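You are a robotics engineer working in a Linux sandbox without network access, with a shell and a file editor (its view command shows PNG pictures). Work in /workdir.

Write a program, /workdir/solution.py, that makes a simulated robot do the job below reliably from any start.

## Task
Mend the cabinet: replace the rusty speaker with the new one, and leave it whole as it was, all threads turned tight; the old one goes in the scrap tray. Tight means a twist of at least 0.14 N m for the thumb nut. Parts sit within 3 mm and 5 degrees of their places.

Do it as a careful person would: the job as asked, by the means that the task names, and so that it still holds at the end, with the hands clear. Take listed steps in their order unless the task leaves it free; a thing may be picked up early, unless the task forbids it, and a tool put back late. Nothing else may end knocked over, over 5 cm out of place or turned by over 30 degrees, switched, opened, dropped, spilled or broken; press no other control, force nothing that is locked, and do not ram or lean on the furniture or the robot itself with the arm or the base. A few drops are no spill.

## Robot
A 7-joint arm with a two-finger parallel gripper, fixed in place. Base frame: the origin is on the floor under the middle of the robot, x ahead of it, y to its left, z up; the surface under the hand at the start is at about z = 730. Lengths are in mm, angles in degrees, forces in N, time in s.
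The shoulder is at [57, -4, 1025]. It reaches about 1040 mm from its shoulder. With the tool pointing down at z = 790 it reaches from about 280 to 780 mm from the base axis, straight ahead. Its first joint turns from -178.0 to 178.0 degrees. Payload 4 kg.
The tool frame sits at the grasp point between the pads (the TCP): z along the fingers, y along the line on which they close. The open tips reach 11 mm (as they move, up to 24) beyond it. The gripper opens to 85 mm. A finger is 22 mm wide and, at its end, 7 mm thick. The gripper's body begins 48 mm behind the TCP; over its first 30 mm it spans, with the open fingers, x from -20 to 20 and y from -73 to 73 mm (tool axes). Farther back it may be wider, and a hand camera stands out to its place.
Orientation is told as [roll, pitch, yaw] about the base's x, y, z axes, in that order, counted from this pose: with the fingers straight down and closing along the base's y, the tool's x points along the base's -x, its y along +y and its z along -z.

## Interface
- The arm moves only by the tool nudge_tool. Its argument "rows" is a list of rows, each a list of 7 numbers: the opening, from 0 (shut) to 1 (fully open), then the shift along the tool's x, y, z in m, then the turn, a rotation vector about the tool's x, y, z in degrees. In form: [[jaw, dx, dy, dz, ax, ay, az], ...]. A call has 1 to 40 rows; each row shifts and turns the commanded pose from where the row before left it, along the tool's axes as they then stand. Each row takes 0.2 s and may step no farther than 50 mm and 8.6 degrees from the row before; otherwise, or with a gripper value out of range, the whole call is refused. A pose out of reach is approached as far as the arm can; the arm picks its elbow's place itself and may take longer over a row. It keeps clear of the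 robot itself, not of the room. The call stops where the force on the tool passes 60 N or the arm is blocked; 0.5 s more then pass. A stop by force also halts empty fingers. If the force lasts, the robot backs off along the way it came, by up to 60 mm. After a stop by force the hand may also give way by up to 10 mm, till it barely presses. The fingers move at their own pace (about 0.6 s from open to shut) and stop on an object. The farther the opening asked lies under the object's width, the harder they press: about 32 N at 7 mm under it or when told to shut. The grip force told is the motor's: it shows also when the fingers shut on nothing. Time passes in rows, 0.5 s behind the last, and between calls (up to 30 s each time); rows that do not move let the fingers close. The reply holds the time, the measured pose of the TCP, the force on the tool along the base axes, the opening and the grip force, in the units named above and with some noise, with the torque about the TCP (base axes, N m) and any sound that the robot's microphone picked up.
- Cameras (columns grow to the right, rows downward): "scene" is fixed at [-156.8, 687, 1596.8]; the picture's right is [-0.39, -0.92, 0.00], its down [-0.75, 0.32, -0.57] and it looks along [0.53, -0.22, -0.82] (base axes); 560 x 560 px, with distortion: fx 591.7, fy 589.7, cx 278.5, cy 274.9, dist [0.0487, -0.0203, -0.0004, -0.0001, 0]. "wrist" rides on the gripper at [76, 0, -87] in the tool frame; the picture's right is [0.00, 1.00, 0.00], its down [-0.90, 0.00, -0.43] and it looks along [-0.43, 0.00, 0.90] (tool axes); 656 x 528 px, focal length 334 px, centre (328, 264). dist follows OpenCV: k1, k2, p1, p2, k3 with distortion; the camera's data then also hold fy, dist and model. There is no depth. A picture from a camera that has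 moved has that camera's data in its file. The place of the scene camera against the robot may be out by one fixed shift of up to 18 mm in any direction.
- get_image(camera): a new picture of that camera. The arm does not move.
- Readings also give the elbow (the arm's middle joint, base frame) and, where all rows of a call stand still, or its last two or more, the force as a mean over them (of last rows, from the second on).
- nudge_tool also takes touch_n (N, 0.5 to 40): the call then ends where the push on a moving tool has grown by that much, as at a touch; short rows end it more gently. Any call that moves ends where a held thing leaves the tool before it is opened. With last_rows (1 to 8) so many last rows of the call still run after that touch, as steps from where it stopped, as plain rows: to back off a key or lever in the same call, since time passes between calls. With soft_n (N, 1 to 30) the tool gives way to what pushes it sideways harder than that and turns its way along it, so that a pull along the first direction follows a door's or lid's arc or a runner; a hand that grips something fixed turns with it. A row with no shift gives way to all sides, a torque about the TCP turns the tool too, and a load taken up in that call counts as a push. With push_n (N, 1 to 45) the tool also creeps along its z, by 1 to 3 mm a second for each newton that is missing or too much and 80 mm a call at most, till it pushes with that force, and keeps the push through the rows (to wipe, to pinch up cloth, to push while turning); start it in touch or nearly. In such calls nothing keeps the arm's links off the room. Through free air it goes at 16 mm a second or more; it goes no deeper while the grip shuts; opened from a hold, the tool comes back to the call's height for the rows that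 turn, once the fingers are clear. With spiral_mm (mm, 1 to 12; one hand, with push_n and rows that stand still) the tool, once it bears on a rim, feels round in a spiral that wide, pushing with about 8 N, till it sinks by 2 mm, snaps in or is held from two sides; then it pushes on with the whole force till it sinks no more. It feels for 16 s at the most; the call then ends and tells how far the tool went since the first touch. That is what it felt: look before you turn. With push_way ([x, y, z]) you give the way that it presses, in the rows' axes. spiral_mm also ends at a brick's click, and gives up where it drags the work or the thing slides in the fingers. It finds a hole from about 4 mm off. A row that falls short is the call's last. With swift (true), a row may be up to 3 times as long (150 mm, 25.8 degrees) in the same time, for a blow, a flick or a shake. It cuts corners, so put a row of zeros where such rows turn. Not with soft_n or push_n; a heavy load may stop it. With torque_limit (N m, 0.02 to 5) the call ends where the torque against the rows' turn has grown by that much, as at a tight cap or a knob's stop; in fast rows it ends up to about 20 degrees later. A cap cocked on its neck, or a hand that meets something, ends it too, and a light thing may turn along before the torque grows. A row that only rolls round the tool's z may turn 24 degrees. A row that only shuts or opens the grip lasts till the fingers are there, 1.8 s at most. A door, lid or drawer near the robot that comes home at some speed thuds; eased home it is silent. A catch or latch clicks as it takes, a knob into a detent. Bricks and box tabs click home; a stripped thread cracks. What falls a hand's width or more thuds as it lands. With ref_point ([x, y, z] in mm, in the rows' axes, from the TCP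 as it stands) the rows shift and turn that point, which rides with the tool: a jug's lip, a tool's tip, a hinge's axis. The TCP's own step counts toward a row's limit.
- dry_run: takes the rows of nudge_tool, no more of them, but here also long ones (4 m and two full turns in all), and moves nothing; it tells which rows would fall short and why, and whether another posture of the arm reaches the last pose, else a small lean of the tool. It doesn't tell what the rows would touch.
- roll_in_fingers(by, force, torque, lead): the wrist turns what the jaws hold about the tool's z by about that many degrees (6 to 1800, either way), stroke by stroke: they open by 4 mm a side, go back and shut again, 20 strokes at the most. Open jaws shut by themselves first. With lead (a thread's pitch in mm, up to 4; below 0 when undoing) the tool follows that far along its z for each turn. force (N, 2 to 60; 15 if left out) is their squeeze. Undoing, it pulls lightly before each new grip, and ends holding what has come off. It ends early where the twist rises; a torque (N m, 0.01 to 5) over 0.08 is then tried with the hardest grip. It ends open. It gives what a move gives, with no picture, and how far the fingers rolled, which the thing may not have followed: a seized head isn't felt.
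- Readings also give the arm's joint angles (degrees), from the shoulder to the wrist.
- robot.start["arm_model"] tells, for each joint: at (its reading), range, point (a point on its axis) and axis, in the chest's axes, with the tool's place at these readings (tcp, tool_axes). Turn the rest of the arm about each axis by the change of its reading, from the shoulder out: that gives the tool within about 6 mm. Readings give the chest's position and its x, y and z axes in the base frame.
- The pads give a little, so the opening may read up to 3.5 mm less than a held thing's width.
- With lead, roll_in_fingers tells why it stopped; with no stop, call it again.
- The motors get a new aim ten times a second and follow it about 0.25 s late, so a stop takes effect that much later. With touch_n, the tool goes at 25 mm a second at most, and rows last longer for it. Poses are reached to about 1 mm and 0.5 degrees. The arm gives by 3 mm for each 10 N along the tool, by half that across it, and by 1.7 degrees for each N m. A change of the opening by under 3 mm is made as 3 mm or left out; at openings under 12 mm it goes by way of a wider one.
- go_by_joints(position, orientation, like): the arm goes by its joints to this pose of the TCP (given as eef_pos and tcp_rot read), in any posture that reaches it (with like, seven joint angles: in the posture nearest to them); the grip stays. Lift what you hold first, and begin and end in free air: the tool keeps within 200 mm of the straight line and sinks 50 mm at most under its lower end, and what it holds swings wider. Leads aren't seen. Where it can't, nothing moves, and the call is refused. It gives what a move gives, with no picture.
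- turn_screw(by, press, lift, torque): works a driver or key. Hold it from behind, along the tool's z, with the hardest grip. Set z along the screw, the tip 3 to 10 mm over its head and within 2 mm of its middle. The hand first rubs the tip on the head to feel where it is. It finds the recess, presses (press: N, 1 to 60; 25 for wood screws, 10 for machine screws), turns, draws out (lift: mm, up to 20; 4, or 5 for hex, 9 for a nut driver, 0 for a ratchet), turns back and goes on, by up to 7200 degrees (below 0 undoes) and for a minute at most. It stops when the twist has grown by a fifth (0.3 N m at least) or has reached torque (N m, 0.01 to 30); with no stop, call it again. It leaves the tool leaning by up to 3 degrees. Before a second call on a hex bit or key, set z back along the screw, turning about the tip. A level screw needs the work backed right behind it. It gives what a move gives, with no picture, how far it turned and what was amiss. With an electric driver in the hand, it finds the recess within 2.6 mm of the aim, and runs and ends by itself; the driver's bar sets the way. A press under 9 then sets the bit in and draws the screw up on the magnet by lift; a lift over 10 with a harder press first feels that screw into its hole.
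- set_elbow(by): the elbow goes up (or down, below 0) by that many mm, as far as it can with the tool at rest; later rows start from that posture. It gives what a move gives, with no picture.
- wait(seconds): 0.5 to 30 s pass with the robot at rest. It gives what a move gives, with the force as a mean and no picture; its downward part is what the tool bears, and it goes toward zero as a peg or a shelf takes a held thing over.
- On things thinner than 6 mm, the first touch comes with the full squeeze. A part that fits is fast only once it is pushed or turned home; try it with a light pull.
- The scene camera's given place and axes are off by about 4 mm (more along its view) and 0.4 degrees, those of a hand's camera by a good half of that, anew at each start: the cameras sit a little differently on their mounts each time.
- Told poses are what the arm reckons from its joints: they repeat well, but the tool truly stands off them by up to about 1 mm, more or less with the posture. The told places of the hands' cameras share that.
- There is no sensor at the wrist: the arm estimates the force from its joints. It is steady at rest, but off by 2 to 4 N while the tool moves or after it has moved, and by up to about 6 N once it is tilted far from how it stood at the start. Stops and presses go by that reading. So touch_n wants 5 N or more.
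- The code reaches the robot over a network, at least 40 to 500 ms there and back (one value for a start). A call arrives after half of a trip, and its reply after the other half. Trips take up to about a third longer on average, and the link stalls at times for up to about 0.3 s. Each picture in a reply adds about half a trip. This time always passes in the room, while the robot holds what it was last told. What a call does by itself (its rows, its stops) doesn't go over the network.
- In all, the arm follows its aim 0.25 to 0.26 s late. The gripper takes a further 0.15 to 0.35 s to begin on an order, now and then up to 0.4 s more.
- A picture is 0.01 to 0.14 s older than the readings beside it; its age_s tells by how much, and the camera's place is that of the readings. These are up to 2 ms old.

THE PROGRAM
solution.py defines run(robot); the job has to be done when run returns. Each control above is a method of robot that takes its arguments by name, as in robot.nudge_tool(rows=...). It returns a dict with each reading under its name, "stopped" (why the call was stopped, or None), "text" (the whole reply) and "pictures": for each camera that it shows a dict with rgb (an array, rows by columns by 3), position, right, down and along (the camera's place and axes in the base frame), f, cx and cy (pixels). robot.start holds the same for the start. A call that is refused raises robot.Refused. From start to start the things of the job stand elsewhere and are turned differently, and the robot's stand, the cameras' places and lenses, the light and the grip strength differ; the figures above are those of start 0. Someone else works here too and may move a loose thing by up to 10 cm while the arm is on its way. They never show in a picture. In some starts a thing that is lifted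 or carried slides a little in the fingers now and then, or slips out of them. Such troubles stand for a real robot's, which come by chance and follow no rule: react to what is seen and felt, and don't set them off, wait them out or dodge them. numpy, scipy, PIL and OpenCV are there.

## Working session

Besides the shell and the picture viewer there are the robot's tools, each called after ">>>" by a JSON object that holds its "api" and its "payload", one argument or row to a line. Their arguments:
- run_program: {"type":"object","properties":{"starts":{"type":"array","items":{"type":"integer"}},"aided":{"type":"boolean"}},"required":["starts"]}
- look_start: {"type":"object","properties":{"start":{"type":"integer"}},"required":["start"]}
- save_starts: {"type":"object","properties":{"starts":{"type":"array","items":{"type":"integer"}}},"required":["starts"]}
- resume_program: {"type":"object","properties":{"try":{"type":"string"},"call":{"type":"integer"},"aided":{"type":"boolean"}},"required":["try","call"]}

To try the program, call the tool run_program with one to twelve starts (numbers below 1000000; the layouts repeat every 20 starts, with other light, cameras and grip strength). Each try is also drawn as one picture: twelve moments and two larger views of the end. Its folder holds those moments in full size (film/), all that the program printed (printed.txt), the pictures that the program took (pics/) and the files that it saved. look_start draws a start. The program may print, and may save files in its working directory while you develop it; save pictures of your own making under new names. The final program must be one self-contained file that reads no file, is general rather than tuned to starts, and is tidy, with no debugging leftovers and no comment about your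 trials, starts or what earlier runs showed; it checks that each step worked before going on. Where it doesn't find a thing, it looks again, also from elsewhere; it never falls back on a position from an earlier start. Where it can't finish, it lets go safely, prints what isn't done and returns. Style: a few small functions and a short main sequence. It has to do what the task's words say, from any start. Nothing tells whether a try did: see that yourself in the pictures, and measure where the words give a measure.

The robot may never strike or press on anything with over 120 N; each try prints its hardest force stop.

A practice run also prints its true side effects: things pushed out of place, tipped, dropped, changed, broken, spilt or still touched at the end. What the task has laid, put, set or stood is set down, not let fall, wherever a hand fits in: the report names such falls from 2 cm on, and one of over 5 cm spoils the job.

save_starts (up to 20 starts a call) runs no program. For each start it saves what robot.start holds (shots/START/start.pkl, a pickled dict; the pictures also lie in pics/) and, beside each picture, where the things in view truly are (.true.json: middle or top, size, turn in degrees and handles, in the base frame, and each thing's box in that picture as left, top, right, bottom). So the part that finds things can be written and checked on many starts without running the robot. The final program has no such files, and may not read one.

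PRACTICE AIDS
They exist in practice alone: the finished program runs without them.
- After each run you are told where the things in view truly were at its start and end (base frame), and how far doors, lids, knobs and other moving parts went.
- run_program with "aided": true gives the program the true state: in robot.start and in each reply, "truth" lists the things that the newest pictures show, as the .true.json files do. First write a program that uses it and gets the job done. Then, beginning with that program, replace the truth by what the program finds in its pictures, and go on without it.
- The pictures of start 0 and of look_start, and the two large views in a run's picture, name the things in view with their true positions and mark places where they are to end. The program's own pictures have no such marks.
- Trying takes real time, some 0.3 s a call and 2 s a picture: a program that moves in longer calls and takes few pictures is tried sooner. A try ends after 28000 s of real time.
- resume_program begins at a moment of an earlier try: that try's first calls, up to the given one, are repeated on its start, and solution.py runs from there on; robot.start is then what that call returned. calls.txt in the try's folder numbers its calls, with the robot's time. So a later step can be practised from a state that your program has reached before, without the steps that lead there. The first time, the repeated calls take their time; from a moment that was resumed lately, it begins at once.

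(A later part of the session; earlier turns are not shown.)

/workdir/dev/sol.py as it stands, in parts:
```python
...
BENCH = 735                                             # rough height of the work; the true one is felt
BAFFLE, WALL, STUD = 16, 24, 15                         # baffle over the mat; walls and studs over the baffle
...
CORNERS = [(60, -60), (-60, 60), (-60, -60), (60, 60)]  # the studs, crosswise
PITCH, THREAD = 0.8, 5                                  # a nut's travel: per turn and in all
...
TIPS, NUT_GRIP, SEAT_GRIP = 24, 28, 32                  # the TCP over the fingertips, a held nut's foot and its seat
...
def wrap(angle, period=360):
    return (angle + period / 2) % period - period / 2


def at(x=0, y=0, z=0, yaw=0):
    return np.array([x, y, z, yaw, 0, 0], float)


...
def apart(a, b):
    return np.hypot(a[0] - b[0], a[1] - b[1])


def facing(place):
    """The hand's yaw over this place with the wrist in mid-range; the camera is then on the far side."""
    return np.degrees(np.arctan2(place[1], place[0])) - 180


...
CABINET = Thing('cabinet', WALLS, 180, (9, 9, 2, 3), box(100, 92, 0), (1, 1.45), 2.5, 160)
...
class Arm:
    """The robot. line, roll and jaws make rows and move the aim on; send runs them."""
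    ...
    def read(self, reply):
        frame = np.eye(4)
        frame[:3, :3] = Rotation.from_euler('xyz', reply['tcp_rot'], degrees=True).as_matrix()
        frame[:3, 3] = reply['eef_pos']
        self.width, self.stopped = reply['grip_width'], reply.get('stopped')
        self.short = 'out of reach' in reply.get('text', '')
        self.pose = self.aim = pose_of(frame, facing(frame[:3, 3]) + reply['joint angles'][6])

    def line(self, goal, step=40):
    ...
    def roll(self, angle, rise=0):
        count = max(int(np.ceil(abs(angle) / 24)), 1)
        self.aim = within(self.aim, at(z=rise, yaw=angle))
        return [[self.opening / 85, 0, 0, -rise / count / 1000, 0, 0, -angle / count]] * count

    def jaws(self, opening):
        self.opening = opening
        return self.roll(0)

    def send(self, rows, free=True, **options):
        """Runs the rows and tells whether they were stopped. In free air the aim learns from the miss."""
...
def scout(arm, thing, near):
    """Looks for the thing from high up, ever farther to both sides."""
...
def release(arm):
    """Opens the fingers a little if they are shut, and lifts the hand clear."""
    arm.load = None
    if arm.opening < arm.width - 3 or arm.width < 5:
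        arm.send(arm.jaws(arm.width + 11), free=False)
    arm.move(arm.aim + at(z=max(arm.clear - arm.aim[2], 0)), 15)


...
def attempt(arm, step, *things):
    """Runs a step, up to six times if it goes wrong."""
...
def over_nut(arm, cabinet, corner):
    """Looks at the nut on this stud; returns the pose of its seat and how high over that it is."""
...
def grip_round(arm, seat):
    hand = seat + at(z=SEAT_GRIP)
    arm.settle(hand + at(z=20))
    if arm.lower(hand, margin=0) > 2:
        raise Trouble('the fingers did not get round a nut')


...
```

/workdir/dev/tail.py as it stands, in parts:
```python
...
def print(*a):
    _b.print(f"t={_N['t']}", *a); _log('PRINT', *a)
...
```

View /workdir/runs/022_start109/film.png

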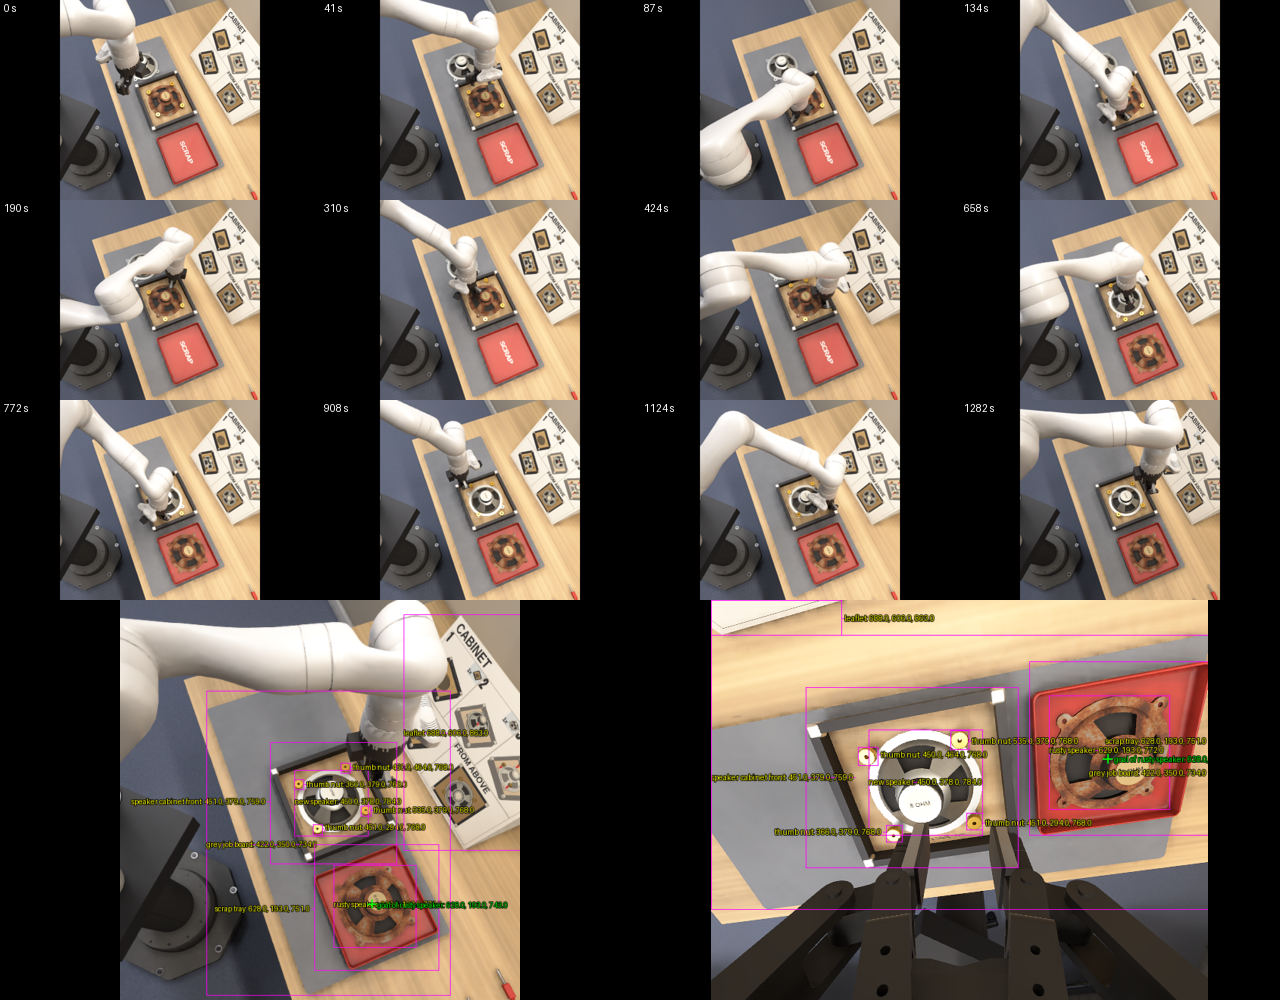

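>>> {"api": "run_program", "payload": {
  "starts": [100,101,104,106,107,110,111,112,113,114,115,116],
  "aided": false
}}

```text
start 100: the program ran to its end; ended at 1268 s after 531 calls; force stops 0; side effects: none; picture: runs/023_start100/film.png
truly, at the start (base frame, mm): new speaker middle [122.0, 547.0, 768.0], turned 49.0 degrees; thumb nut middle [293.0, 448.0, 768.0], turned -45.0 degrees; thumb nut middle [378.0, 533.0, 768.0], turned -45.0 degrees; thumb nut middle [378.0, 363.0, 768.0], turned -45.0 degrees; thumb nut middle [462.0, 448.0, 768.0], turned -45.0 degrees; rusty speaker middle [378.0, 448.0, 784.0], turned -45.0 degrees; scrap tray top [556.0, 263.0, 743.0], turned 135.0 degrees; speaker cabinet front middle [378.0, 448.0, 759.0], turned -45.0 degrees; grey job board middle [349.0, 420.0, 734.0], turned -45.0 degrees
truly, at the end (base frame, mm): new speaker middle [376.0, 445.0, 784.0], turned -45.0 degrees; thumb nut middle [291.0, 446.0, 768.0], turned -5.0 degrees; thumb nut middle [376.0, 531.0, 768.0], turned -4.0 degrees; thumb nut middle [376.0, 361.0, 768.0], turned -6.0 degrees; thumb nut middle [461.0, 446.0, 768.0], turned -13.0 degrees; rusty speaker middle [556.0, 262.0, 772.0], turned -45.0 degrees; scrap tray top [555.0, 261.0, 743.0], turned 135.0 degrees; speaker cabinet front middle [376.0, 446.0, 759.0], turned -45.0 degrees; grey job board middle [349.0, 418.0, 734.0], turned -45.0 degrees; scrap tray middle [555.0, 261.0, 751.0], turned -45.0 degrees; leaflet middle [637.0, 688.0, 863.0], turned -60.0 degrees
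Trying again: the new speaker has slipped out of the fingers.
The new speaker is in, its nuts are tight, and the rusty one is in the tray.

start 101: the program ran to its end; ended at 1210 s after 520 calls; force stops 0; side effects: none; picture: runs/023_start101/film.png
truly, at the start (base frame, mm): new speaker middle [166.0, 487.0, 768.0], turned 144.0 degrees; thumb nut middle [328.0, 413.0, 768.0], turned -45.0 degrees; thumb nut middle [413.0, 498.0, 768.0], turned -45.0 degrees; thumb nut middle [413.0, 328.0, 768.0], turned -45.0 degrees; thumb nut middle [498.0, 413.0, 768.0], turned -45.0 degrees; rusty speaker middle [413.0, 413.0, 784.0], turned -45.0 degrees; scrap tray top [591.0, 228.0, 743.0], turned 135.0 degrees; speaker cabinet front middle [413.0, 413.0, 759.0], turned -45.0 degrees; grey job board middle [385.0, 385.0, 734.0], turned -45.0 degrees; scrap tray middle [591.0, 228.0, 751.0], turned -45.0 degrees; leaflet middle [556.0, 663.0, 863.0], turned -50.0 degrees
truly, at the end (base frame, mm): new speaker middle [410.0, 411.0, 784.0], turned -45.0 degrees; thumb nut middle [326.0, 411.0, 768.0], turned -7.0 degrees; thumb nut middle [411.0, 496.0, 768.0], turned 2.0 degrees; thumb nut middle [411.0, 326.0, 768.0], turned 5.0 degrees; thumb nut middle [496.0, 411.0, 768.0], turned 14.0 degrees; rusty speaker middle [590.0, 227.0, 772.0], turned -45.0 degrees; scrap tray top [590.0, 226.0, 743.0], turned 135.0 degrees; speaker cabinet front middle [411.0, 411.0, 759.0], turned -45.0 degrees; grey job board middle [384.0, 383.0, 734.0], turned -45.0 degrees; leaflet middle [556.0, 663.0, 863.0], turned -50.0 degrees; scrap tray middle [590.0, 226.0, 751.0], turned -45.0 degrees
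truly, parts that move: mailer front wall turns from 90 (shut) to 0 (open) degrees: 0 at the start, 0 to 0 on the way, 0 at the end
The new speaker is in, its nuts are tight, and the rusty one is in the tray.

start 104: the program ran to its end; ended at 1340 s after 540 calls; force stops 0; side effects: none; picture: runs/023_start104/film.png
truly, at the start (base frame, mm): new speaker middle [292.0, 631.0, 768.0], turned -28.0 degrees; thumb nut middle [434.0, 378.0, 768.0], turned -45.0 degrees; thumb nut middle [519.0, 462.0, 768.0], turned -45.0 degrees; thumb nut middle [519.0, 293.0, 768.0], turned -45.0 degrees; thumb nut middle [604.0, 378.0, 768.0], turned -45.0 degrees; rusty speaker middle [519.0, 378.0, 784.0], turned -45.0 degrees; scrap tray top [697.0, 192.0, 743.0], turned 135.0 degrees; grey job board middle [491.0, 349.0, 734.0], turned -45.0 degrees; speaker cabinet front middle [519.0, 378.0, 759.0], turned -45.0 degrees
truly, at the end (base frame, mm): new speaker middle [520.0, 376.0, 784.0], turned -45.0 degrees; thumb nut middle [435.0, 376.0, 768.0], turned 21.0 degrees; thumb nut middle [520.0, 461.0, 768.0], turned 25.0 degrees; thumb nut middle [520.0, 292.0, 768.0], turned 36.0 degrees; thumb nut middle [605.0, 377.0, 768.0], turned 34.0 degrees; rusty speaker middle [699.0, 191.0, 772.0], turned -45.0 degrees; scrap tray top [699.0, 191.0, 743.0], turned 135.0 degrees; speaker cabinet front middle [520.0, 376.0, 759.0], turned -45.0 degrees; grey job board middle [492.0, 348.0, 734.0], turned -45.0 degrees; leaflet middle [685.0, 599.0, 863.0], turned -36.0 degrees; scrap tray middle [699.0, 191.0, 751.0], turned -45.0 degrees
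The new speaker is in, its nuts are tight, and the rusty one is in the tray.

start 106: the program ran to its end; ended at 1249 s after 534 calls; force stops 0; side effects: none; picture: runs/023_start106/film.png
truly, at the start (base frame, mm): new speaker middle [271.0, 504.0, 768.0], turned 174.0 degrees; thumb nut middle [434.0, 378.0, 768.0], turned -45.0 degrees; thumb nut middle [519.0, 462.0, 768.0], turned -45.0 degrees; thumb nut middle [519.0, 293.0, 768.0], turned -45.0 degrees; thumb nut middle [604.0, 378.0, 768.0], turned -45.0 degrees; rusty speaker middle [519.0, 378.0, 784.0], turned -45.0 degrees; scrap tray top [697.0, 192.0, 743.0], turned 135.0 degrees; grey job board middle [491.0, 349.0, 734.0], turned -45.0 degrees; speaker cabinet front middle [519.0, 378.0, 759.0], turned -45.0 degrees
truly, at the end (base frame, mm): new speaker middle [517.0, 379.0, 784.0], turned -45.0 degrees; thumb nut middle [433.0, 379.0, 768.0], turned 1.0 degrees; thumb nut middle [518.0, 463.0, 768.0], turned 13.0 degrees; thumb nut middle [518.0, 294.0, 768.0], turned 17.0 degrees; thumb nut middle [603.0, 378.0, 768.0], turned 28.0 degrees; rusty speaker middle [697.0, 194.0, 772.0], turned -45.0 degrees; scrap tray top [696.0, 193.0, 743.0], turned 135.0 degrees; speaker cabinet front middle [518.0, 379.0, 759.0], turned -45.0 degrees; leaflet middle [741.0, 513.0, 863.0], turned -45.0 degrees; grey job board middle [490.0, 350.0, 734.0], turned -45.0 degrees; scrap tray middle [696.0, 193.0, 751.0], turned -45.0 degrees
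The new speaker is in, its nuts are tight, and the rusty one is in the tray.

start 107: the program ran to its end; ended at 1184 s after 519 calls; force stops 0; side effects: none; picture: runs/023_start107/film.png
truly, at the start (base frame, mm): new speaker middle [164.0, 533.0, 768.0], turned -143.0 degrees; thumb nut middle [328.0, 413.0, 768.0], turned -45.0 degrees; thumb nut middle [413.0, 498.0, 768.0], turned -45.0 degrees; thumb nut middle [413.0, 328.0, 768.0], turned -45.0 degrees; thumb nut middle [498.0, 413.0, 768.0], turned -45.0 degrees; rusty speaker middle [413.0, 413.0, 784.0], turned -45.0 degrees; scrap tray top [591.0, 228.0, 743.0], turned 135.0 degrees; speaker cabinet front middle [413.0, 413.0, 759.0], turned -45.0 degrees; grey job board middle [385.0, 385.0, 734.0], turned -45.0 degrees
truly, at the end (base frame, mm): new speaker middle [414.0, 411.0, 784.0], turned -45.0 degrees; thumb nut middle [329.0, 411.0, 768.0], turned 2.0 degrees; thumb nut middle [414.0, 496.0, 768.0], turned 11.0 degrees; thumb nut middle [414.0, 327.0, 768.0], turned 23.0 degrees; thumb nut middle [499.0, 411.0, 768.0], turned 21.0 degrees; rusty speaker middle [593.0, 226.0, 772.0], turned -45.0 degrees; scrap tray top [592.0, 227.0, 743.0], turned 135.0 degrees; speaker cabinet front middle [414.0, 411.0, 759.0], turned -45.0 degrees; grey job board middle [386.0, 384.0, 734.0], turned -45.0 degrees; scrap tray middle [592.0, 227.0, 751.0], turned -45.0 degrees; leaflet middle [593.0, 669.0, 863.0], turned -41.0 degrees
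The new speaker is in, its nuts are tight, and the rusty one is in the tray.

start 110: the program ran to its end; ended at 1480 s after 560 calls; force stops 0; side effects: none; picture: runs/023_start110/film.png
truly, at the start (base frame, mm): new speaker middle [345.0, 519.0, 768.0], turned 40.0 degrees; thumb nut middle [434.0, 378.0, 768.0], turned -45.0 degrees; thumb nut middle [519.0, 462.0, 768.0], turned -45.0 degrees; thumb nut middle [519.0, 293.0, 768.0], turned -45.0 degrees; thumb nut middle [604.0, 378.0, 768.0], turned -45.0 degrees; rusty speaker middle [519.0, 378.0, 784.0], turned -45.0 degrees; scrap tray top [697.0, 192.0, 743.0], turned 135.0 degrees; grey job board middle [491.0, 349.0, 734.0], turned -45.0 degrees; speaker cabinet front middle [519.0, 378.0, 759.0], turned -45.0 degrees
truly, at the end (base frame, mm): new speaker middle [519.0, 378.0, 784.0], turned -45.0 degrees; thumb nut middle [436.0, 378.0, 768.0], turned 16.0 degrees; thumb nut middle [520.0, 463.0, 768.0], turned 24.0 degrees; thumb nut middle [520.0, 293.0, 768.0], turned 34.0 degrees; thumb nut middle [605.0, 378.0, 768.0], turned 22.0 degrees; rusty speaker middle [699.0, 193.0, 772.0], turned -45.0 degrees; scrap tray top [698.0, 193.0, 743.0], turned 135.0 degrees; speaker cabinet front middle [520.0, 378.0, 759.0], turned -45.0 degrees; grey job board middle [492.0, 350.0, 734.0], turned -45.0 degrees; leaflet middle [767.0, 581.0, 863.0], turned -30.0 degrees; scrap tray middle [698.0, 193.0, 751.0], turned -45.0 degrees
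The new speaker is in, its nuts are tight, and the rusty one is in the tray.

start 111: the program ran to its end; ended at 1609 s after 599 calls; force stops 0; side effects: none; picture: runs/023_start111/film.png
truly, at the start (base frame, mm): new speaker middle [225.0, 692.0, 768.0], turned 135.0 degrees; thumb nut middle [328.0, 484.0, 768.0], turned -45.0 degrees; thumb nut middle [413.0, 569.0, 768.0], turned -45.0 degrees; thumb nut middle [413.0, 399.0, 768.0], turned -45.0 degrees; thumb nut middle [498.0, 484.0, 768.0], turned -45.0 degrees; rusty speaker middle [413.0, 484.0, 784.0], turned -45.0 degrees; scrap tray top [591.0, 298.0, 743.0], turned 135.0 degrees; grey job board middle [385.0, 455.0, 734.0], turned -45.0 degrees; speaker cabinet front middle [413.0, 484.0, 759.0], turned -45.0 degrees; scrap tray middle [591.0, 298.0, 751.0], turned -45.0 degrees
truly, at the end (base frame, mm): new speaker middle [414.0, 484.0, 784.0], turned -45.0 degrees; thumb nut middle [330.0, 484.0, 768.0], turned -1.0 degrees; thumb nut middle [415.0, 569.0, 768.0], turned 11.0 degrees; thumb nut middle [415.0, 399.0, 768.0], turned 20.0 degrees; thumb nut middle [499.0, 484.0, 768.0], turned 25.0 degrees; rusty speaker middle [593.0, 299.0, 772.0], turned -45.0 degrees; scrap tray top [592.0, 299.0, 743.0], turned 135.0 degrees; speaker cabinet front middle [415.0, 484.0, 759.0], turned -45.0 degrees; grey job board middle [386.0, 456.0, 734.0], turned -45.0 degrees; scrap tray middle [592.0, 299.0, 751.0], turned -45.0 degrees; leaflet middle [578.0, 766.0, 863.0], turned -63.0 degrees
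Trying again: the new speaker has slipped out of the fingers.
The new speaker is in, its nuts are tight, and the rusty one is in the tray.

start 112: the program ran to its end; ended at 1323 s after 523 calls; force stops 0; side effects: none; picture: runs/023_start112/film.png
truly, at the start (base frame, mm): new speaker middle [319.0, 520.0, 768.0], turned -117.0 degrees; thumb nut middle [434.0, 378.0, 768.0], turned -45.0 degrees; thumb nut middle [519.0, 462.0, 768.0], turned -45.0 degrees; thumb nut middle [519.0, 293.0, 768.0], turned -45.0 degrees; thumb nut middle [604.0, 378.0, 768.0], turned -45.0 degrees; rusty speaker middle [519.0, 378.0, 784.0], turned -45.0 degrees; scrap tray top [697.0, 192.0, 743.0], turned 135.0 degrees; grey job board middle [491.0, 349.0, 734.0], turned -45.0 degrees; speaker cabinet front middle [519.0, 378.0, 759.0], turned -45.0 degrees
truly, at the end (base frame, mm): new speaker middle [516.0, 377.0, 784.0], turned -45.0 degrees; thumb nut middle [432.0, 377.0, 768.0], turned 14.0 degrees; thumb nut middle [517.0, 462.0, 768.0], turned 18.0 degrees; thumb nut middle [517.0, 292.0, 768.0], turned 27.0 degrees; thumb nut middle [602.0, 377.0, 768.0], turned 27.0 degrees; rusty speaker middle [696.0, 193.0, 772.0], turned -45.0 degrees; scrap tray top [696.0, 192.0, 743.0], turned 135.0 degrees; speaker cabinet front middle [517.0, 377.0, 759.0], turned -45.0 degrees; grey job board middle [490.0, 349.0, 734.0], turned -45.0 degrees; scrap tray middle [696.0, 192.0, 751.0], turned -45.0 degrees; leaflet middle [837.0, 566.0, 863.0], turned -65.0 degrees
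The new speaker is in, its nuts are tight, and the rusty one is in the tray.

start 113: the program ran to its end; ended at 1295 s after 509 calls; force stops 0; side effects: none; picture: runs/023_start113/film.png
truly, at the start (base frame, mm): new speaker middle [267.0, 441.0, 768.0], turned 119.0 degrees; thumb nut middle [434.0, 307.0, 768.0], turned -45.0 degrees; thumb nut middle [519.0, 392.0, 768.0], turned -45.0 degrees; thumb nut middle [519.0, 222.0, 768.0], turned -45.0 degrees; thumb nut middle [604.0, 307.0, 768.0], turned -45.0 degrees; rusty speaker middle [519.0, 307.0, 784.0], turned -45.0 degrees; scrap tray top [697.0, 122.0, 743.0], turned 135.0 degrees; speaker cabinet front middle [519.0, 307.0, 759.0], turned -45.0 degrees; grey job board middle [491.0, 279.0, 734.0], turned -45.0 degrees; leaflet middle [628.0, 544.0, 863.0], turned -44.0 degrees
truly, at the end (base frame, mm): new speaker middle [519.0, 306.0, 784.0], turned -45.0 degrees; thumb nut middle [435.0, 307.0, 768.0], turned 19.0 degrees; thumb nut middle [520.0, 391.0, 768.0], turned 24.0 degrees; thumb nut middle [520.0, 222.0, 768.0], turned 30.0 degrees; thumb nut middle [605.0, 307.0, 768.0], turned 36.0 degrees; rusty speaker middle [699.0, 121.0, 772.0], turned -45.0 degrees; scrap tray top [698.0, 121.0, 743.0], turned 135.0 degrees; speaker cabinet front middle [520.0, 307.0, 759.0], turned -45.0 degrees; grey job board middle [491.0, 278.0, 734.0], turned -45.0 degrees; leaflet middle [628.0, 544.0, 863.0], turned -44.0 degrees; scrap tray middle [698.0, 121.0, 751.0], turned -45.0 degrees
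truly, parts that move: mailer front wall turns from 90 (shut) to 0 (open) degrees: 0 at the start, 0 to 0 on the way, 0 at the end; mailer left front ear turns from 90 (shut) to 0 (open) degrees: -0 at the start, -0 to -0 on the way, -0 at the end; mailer right front ear turns from 90 (shut) to 0 (open) degrees: -0 at the start, -0 to -0 on the way, -0 at the end
The new speaker is in, its nuts are tight, and the rusty one is in the tray.

start 114: the program ran to its end; ended at 1384 s after 535 calls; force stops 0; side effects: none; picture: runs/023_start114/film.png
truly, at the start (base frame, mm): new speaker middle [273.0, 544.0, 768.0], turned -147.0 degrees; thumb nut middle [434.0, 448.0, 768.0], turned -45.0 degrees; thumb nut middle [519.0, 533.0, 768.0], turned -45.0 degrees; thumb nut middle [519.0, 363.0, 768.0], turned -45.0 degrees; thumb nut middle [604.0, 448.0, 768.0], turned -45.0 degrees; rusty speaker middle [519.0, 448.0, 784.0], turned -45.0 degrees; scrap tray top [697.0, 263.0, 743.0], turned 135.0 degrees; scrap tray middle [697.0, 263.0, 751.0], turned -45.0 degrees
truly, at the end (base frame, mm): new speaker middle [517.0, 449.0, 784.0], turned -45.0 degrees; thumb nut middle [433.0, 449.0, 768.0], turned 4.0 degrees; thumb nut middle [518.0, 533.0, 768.0], turned 12.0 degrees; thumb nut middle [518.0, 364.0, 768.0], turned 18.0 degrees; thumb nut middle [603.0, 449.0, 768.0], turned 28.0 degrees; rusty speaker middle [696.0, 264.0, 772.0], turned -45.0 degrees; scrap tray top [697.0, 263.0, 743.0], turned 135.0 degrees; speaker cabinet front middle [518.0, 449.0, 759.0], turned -45.0 degrees; leaflet middle [757.0, 592.0, 863.0], turned -47.0 degrees; grey job board middle [490.0, 420.0, 734.0], turned -45.0 degrees; scrap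 tray middle [697.0, 263.0, 751.0], turned -45.0 degrees
The new speaker is in, its nuts are tight, and the rusty one is in the tray.

start 115: the program ran to its end; ended at 1276 s after 488 calls; force stops 0; side effects: none; picture: runs/023_start115/film.png
truly, at the start (base frame, mm): new speaker middle [252.0, 672.0, 768.0], turned -55.0 degrees; thumb nut middle [363.0, 448.0, 768.0], turned -45.0 degrees; thumb nut middle [448.0, 533.0, 768.0], turned -45.0 degrees; thumb nut middle [448.0, 363.0, 768.0], turned -45.0 degrees; thumb nut middle [533.0, 448.0, 768.0], turned -45.0 degrees; rusty speaker middle [448.0, 448.0, 784.0], turned -45.0 degrees; scrap tray top [626.0, 263.0, 743.0], turned 135.0 degrees
truly, at the end (base frame, mm): new speaker middle [449.0, 446.0, 784.0], turned -45.0 degrees; thumb nut middle [364.0, 445.0, 768.0], turned -20.0 degrees; thumb nut middle [449.0, 531.0, 768.0], turned -12.0 degrees; thumb nut middle [450.0, 361.0, 768.0], turned 3.0 degrees; thumb nut middle [534.0, 447.0, 768.0], turned 5.0 degrees; rusty speaker middle [629.0, 261.0, 772.0], turned -45.0 degrees; scrap tray top [627.0, 262.0, 743.0], turned 135.0 degrees; speaker cabinet front middle [449.0, 446.0, 759.0], turned -45.0 degrees; grey job board middle [421.0, 419.0, 734.0], turned -45.0 degrees; leaflet middle [711.0, 620.0, 863.0], turned -45.0 degrees; scrap tray middle [627.0, 262.0, 751.0], turned -45.0 degrees
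The new speaker is in, its nuts are tight, and the rusty one is in the tray.

start 116: the program ran to its end; ended at 1343 s after 543 calls; force stops 0; side effects: none; picture: runs/023_start116/film.png
truly, at the start (base frame, mm): new speaker middle [240.0, 511.0, 768.0], turned 144.0 degrees; thumb nut middle [363.0, 378.0, 768.0], turned -45.0 degrees; thumb nut middle [448.0, 462.0, 768.0], turned -45.0 degrees; thumb nut middle [448.0, 293.0, 768.0], turned -45.0 degrees; thumb nut middle [533.0, 378.0, 768.0], turned -45.0 degrees; rusty speaker middle [448.0, 378.0, 784.0], turned -45.0 degrees; scrap tray top [626.0, 192.0, 743.0], turned 135.0 degrees; speaker cabinet front middle [448.0, 378.0, 759.0], turned -45.0 degrees; grey job board middle [420.0, 349.0, 734.0], turned -45.0 degrees; scrap tray middle [626.0, 192.0, 751.0], turned -45.0 degrees; leaflet middle [586.0, 623.0, 863.0], turned -52.0 degrees
truly, at the end (base frame, mm): new speaker middle [449.0, 378.0, 784.0], turned -45.0 degrees; thumb nut middle [365.0, 379.0, 768.0], turned 1.0 degrees; thumb nut middle [450.0, 464.0, 768.0], turned 8.0 degrees; thumb nut middle [450.0, 294.0, 768.0], turned 22.0 degrees; thumb nut middle [535.0, 379.0, 768.0], turned 23.0 degrees; rusty speaker middle [628.0, 193.0, 772.0], turned -45.0 degrees; scrap tray top [628.0, 194.0, 743.0], turned 135.0 degrees; speaker cabinet front middle [450.0, 379.0, 759.0], turned -45.0 degrees; grey job board middle [421.0, 351.0, 734.0], turned -45.0 degrees; leaflet middle [586.0, 623.0, 863.0], turned -52.0 degrees; scrap tray middle [628.0, 194.0, 751.0], turned -45.0 degrees
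The new speaker is in, its nuts are tight, and the rusty one is in the tray.
```

```bash
cd /workdir; cp solution.py dev/final_candidate.py; md5sum solution.py dev/sol.py; tail -2 runs/023_start104/calls.txt; tail -2 runs/023_start111/calls.txt
cat > dev/h6.py <<'EOF'


def _yaw(arm):
    t = arm.robot.get_image(camera='wrist')['truth']
    return min((q for q in t if q['name'] == 'thumb nut' and 'centre' in q), key=lambda q: apart(q['centre'], arm.pose))['yaw']


def run(robot):
    arm = Arm(robot)
    cabinet = scout(arm, CABINET, at(*arm.pose[:2], BENCH + BAFFLE)); attempt(arm, calibrate, cabinet)
    for corner in CORNERS:
        seat, raised = over_nut(arm, cabinet, corner); grip_round(arm, seat)
        out = [f'start {_yaw(arm):.0f}']
        for torque in (0.1, 0.14, 0.18, 0.22, 0.3, 0.36):
            arm.read(arm.robot.roll_in_fingers(by=120, lead=PITCH, force=15, torque=torque))
            out.append(f"{torque}:{_yaw(arm):.0f}{'' if 'torque asked' in (arm.stopped or '') else '(' + str(arm.stopped)[:40] + ')'}")
        print(*out)
        release(arm)
EOF
cat dev/sol.py dev/h6.py > solution.py; python3 -c "import solution"
```

```text
e43eb9e91a766267ecea101b370cb964  solution.py
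e43eb9e91a766267ecea101b370cb964  dev/sol.py
539 1337.9 s nudge_tool
540 1339.5 s nudge_tool
598 1607.4 s nudge_tool
599 1609.2 s nudge_tool
```

View /workdir/runs/023_start111/film.png

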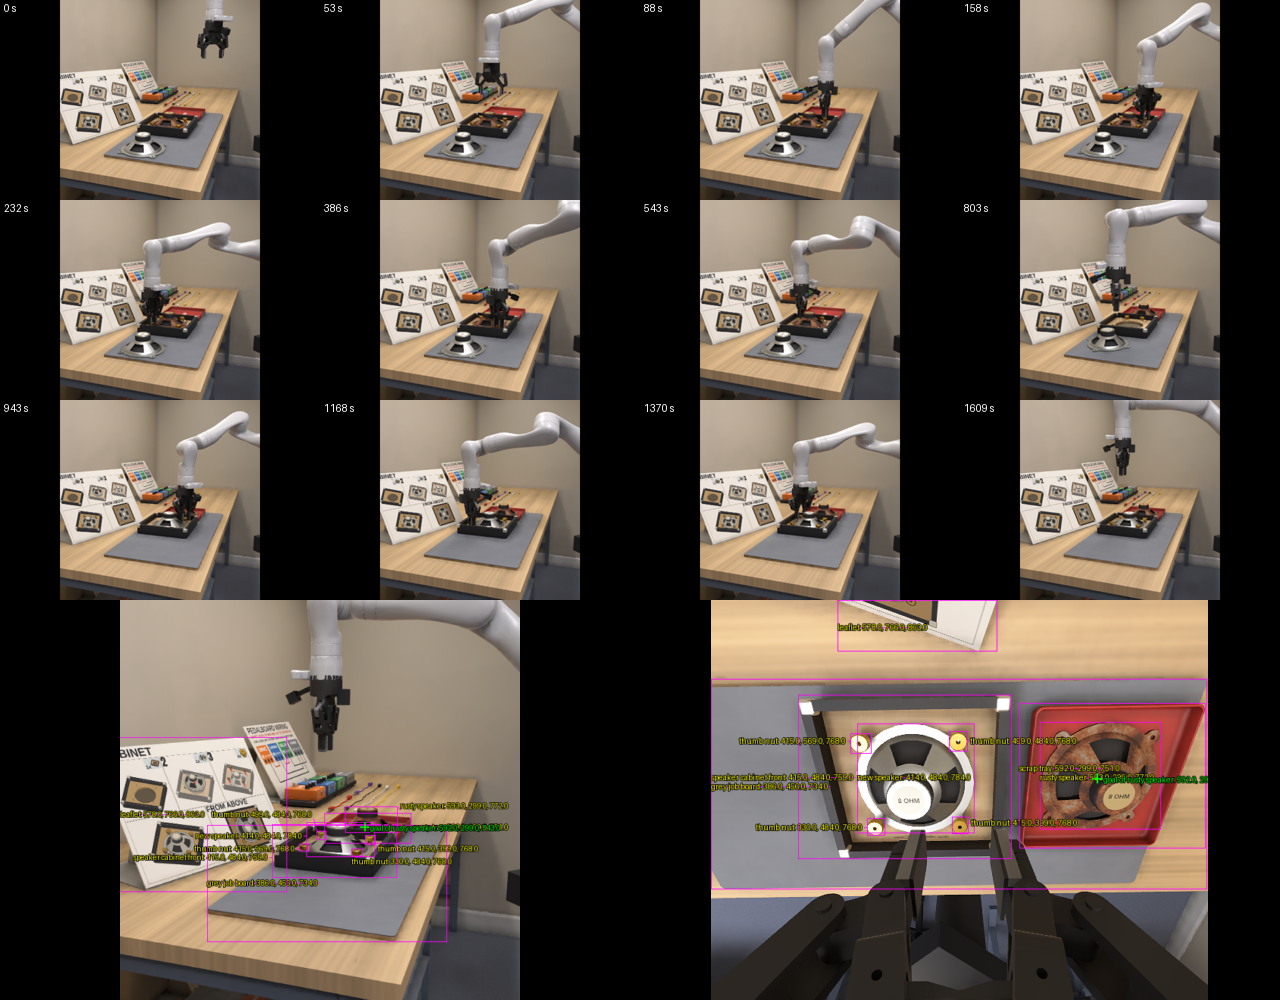

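>>> {"api": "resume_program", "payload": {
  "try": "023_start104",
  "call": 540,
  "aided": true
}}

```text
start 104: the program ran to its end; ended at 1772 s after 128 calls; force stops 0; side effects: none; picture: runs/024_start104/film.png
truly, at the start (base frame, mm): new speaker middle [292.0, 631.0, 768.0], turned -28.0 degrees; thumb nut middle [434.0, 378.0, 768.0], turned -45.0 degrees; thumb nut middle [519.0, 462.0, 768.0], turned -45.0 degrees; thumb nut middle [519.0, 293.0, 768.0], turned -45.0 degrees; thumb nut middle [604.0, 378.0, 768.0], turned -45.0 degrees; rusty speaker middle [519.0, 378.0, 784.0], turned -45.0 degrees; scrap tray top [697.0, 192.0, 743.0], turned 135.0 degrees; grey job board middle [491.0, 349.0, 734.0], turned -45.0 degrees; speaker cabinet front middle [519.0, 378.0, 759.0], turned -45.0 degrees
truly, at the end (base frame, mm): new speaker middle [520.0, 376.0, 784.0], turned -45.0 degrees; thumb nut middle [435.0, 377.0, 768.0], turned 14.0 degrees; thumb nut middle [520.0, 461.0, 768.0], turned 13.0 degrees; thumb nut middle [520.0, 292.0, 768.0], turned 28.0 degrees; thumb nut middle [605.0, 377.0, 768.0], turned 26.0 degrees; rusty speaker middle [699.0, 191.0, 772.0], turned -45.0 degrees; scrap tray top [699.0, 191.0, 743.0], turned 135.0 degrees; speaker cabinet front middle [520.0, 377.0, 759.0], turned -45.0 degrees; grey job board middle [492.0, 348.0, 734.0], turned -45.0 degrees; leaflet middle [685.0, 599.0, 863.0], turned -36.0 degrees; scrap tray middle [699.0, 191.0, 751.0], turned -45.0 degrees
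start 36 0.1:43 0.14:42 0.18:38 0.22:31 0.3:30(None) 0.36:28
start 25 0.1:26 0.14:26 0.18:22 0.22:20 0.3:16(None) 0.36:13(None)
start 21 0.1:24 0.14:21 0.18:19 0.22:16 0.3:16 0.36:14(None)
start 34 0.1:34 0.14:33 0.18:32 0.22:30 0.3:28 0.36:26(None)
```

```bash
cd /workdir; cat > dev/h7.py <<'EOF'


def _yaw(arm):
    t = arm.robot.get_image(camera='wrist')['truth']
    return min((q for q in t if q['name'] == 'thumb nut' and 'centre' in q), key=lambda q: apart(q['centre'], arm.pose))['yaw']


_S = {}
_tighten, _run = tighten, run
def tighten(arm, cabinet, corner):
    _S.update(arm=arm, cabinet=cabinet); return _tighten(arm, cabinet, corner)


def _roll(arm, torque, y):
    r = arm.robot.roll_in_fingers(by=240, lead=PITCH, force=15, torque=torque); arm.read(r)
    rolled = [l.split(':')[1].strip() for l in r['text'].split('\n') if l.startswith('fingers rolled')]
    return f"{wrap(_yaw(arm) - y):+.0f}{'' if 'torque asked' in (arm.stopped or '') else '!'}" + (f'(r{rolled[0]})' if torque > 0.2 and rolled else '')


def run(robot):
    _run(robot)
    arm, cabinet = _S['arm'], _S['cabinet']
    for corner in CORNERS:
        seat, raised = over_nut(arm, cabinet, corner); grip_round(arm, seat)
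        y = _yaw(arm)
        out = ['again', _roll(arm, 0.26, y)]
        for torque in (0.04, 0.14, 0.14):
            arm.send(arm.jaws(32) + arm.roll(facing(seat) - 60 - arm.aim[3]))
            arm.send(arm.line(at(*seat[:2], seat[2] + SEAT_GRIP, arm.aim[3])) + arm.jaws(0), free=False)
            g = arm.robot.nudge_tool(rows=np.array(arm.roll(0)).tolist())['grasp_force']
            arm.send(arm.roll(120), free=False)
            loose = wrap(_yaw(arm) - y)
            arm.send(arm.jaws(32))
            out.append(f'{torque}:' + _roll(arm, torque, y) + ('' if loose > 45 else f'[from {loose:.0f}]'))
        print(*out, f'g{g:.0f}')
        release(arm)
EOF
cat dev/sol.py dev/h7.py > solution.py; python3 -c "import solution"
```

```text
(no output)
```

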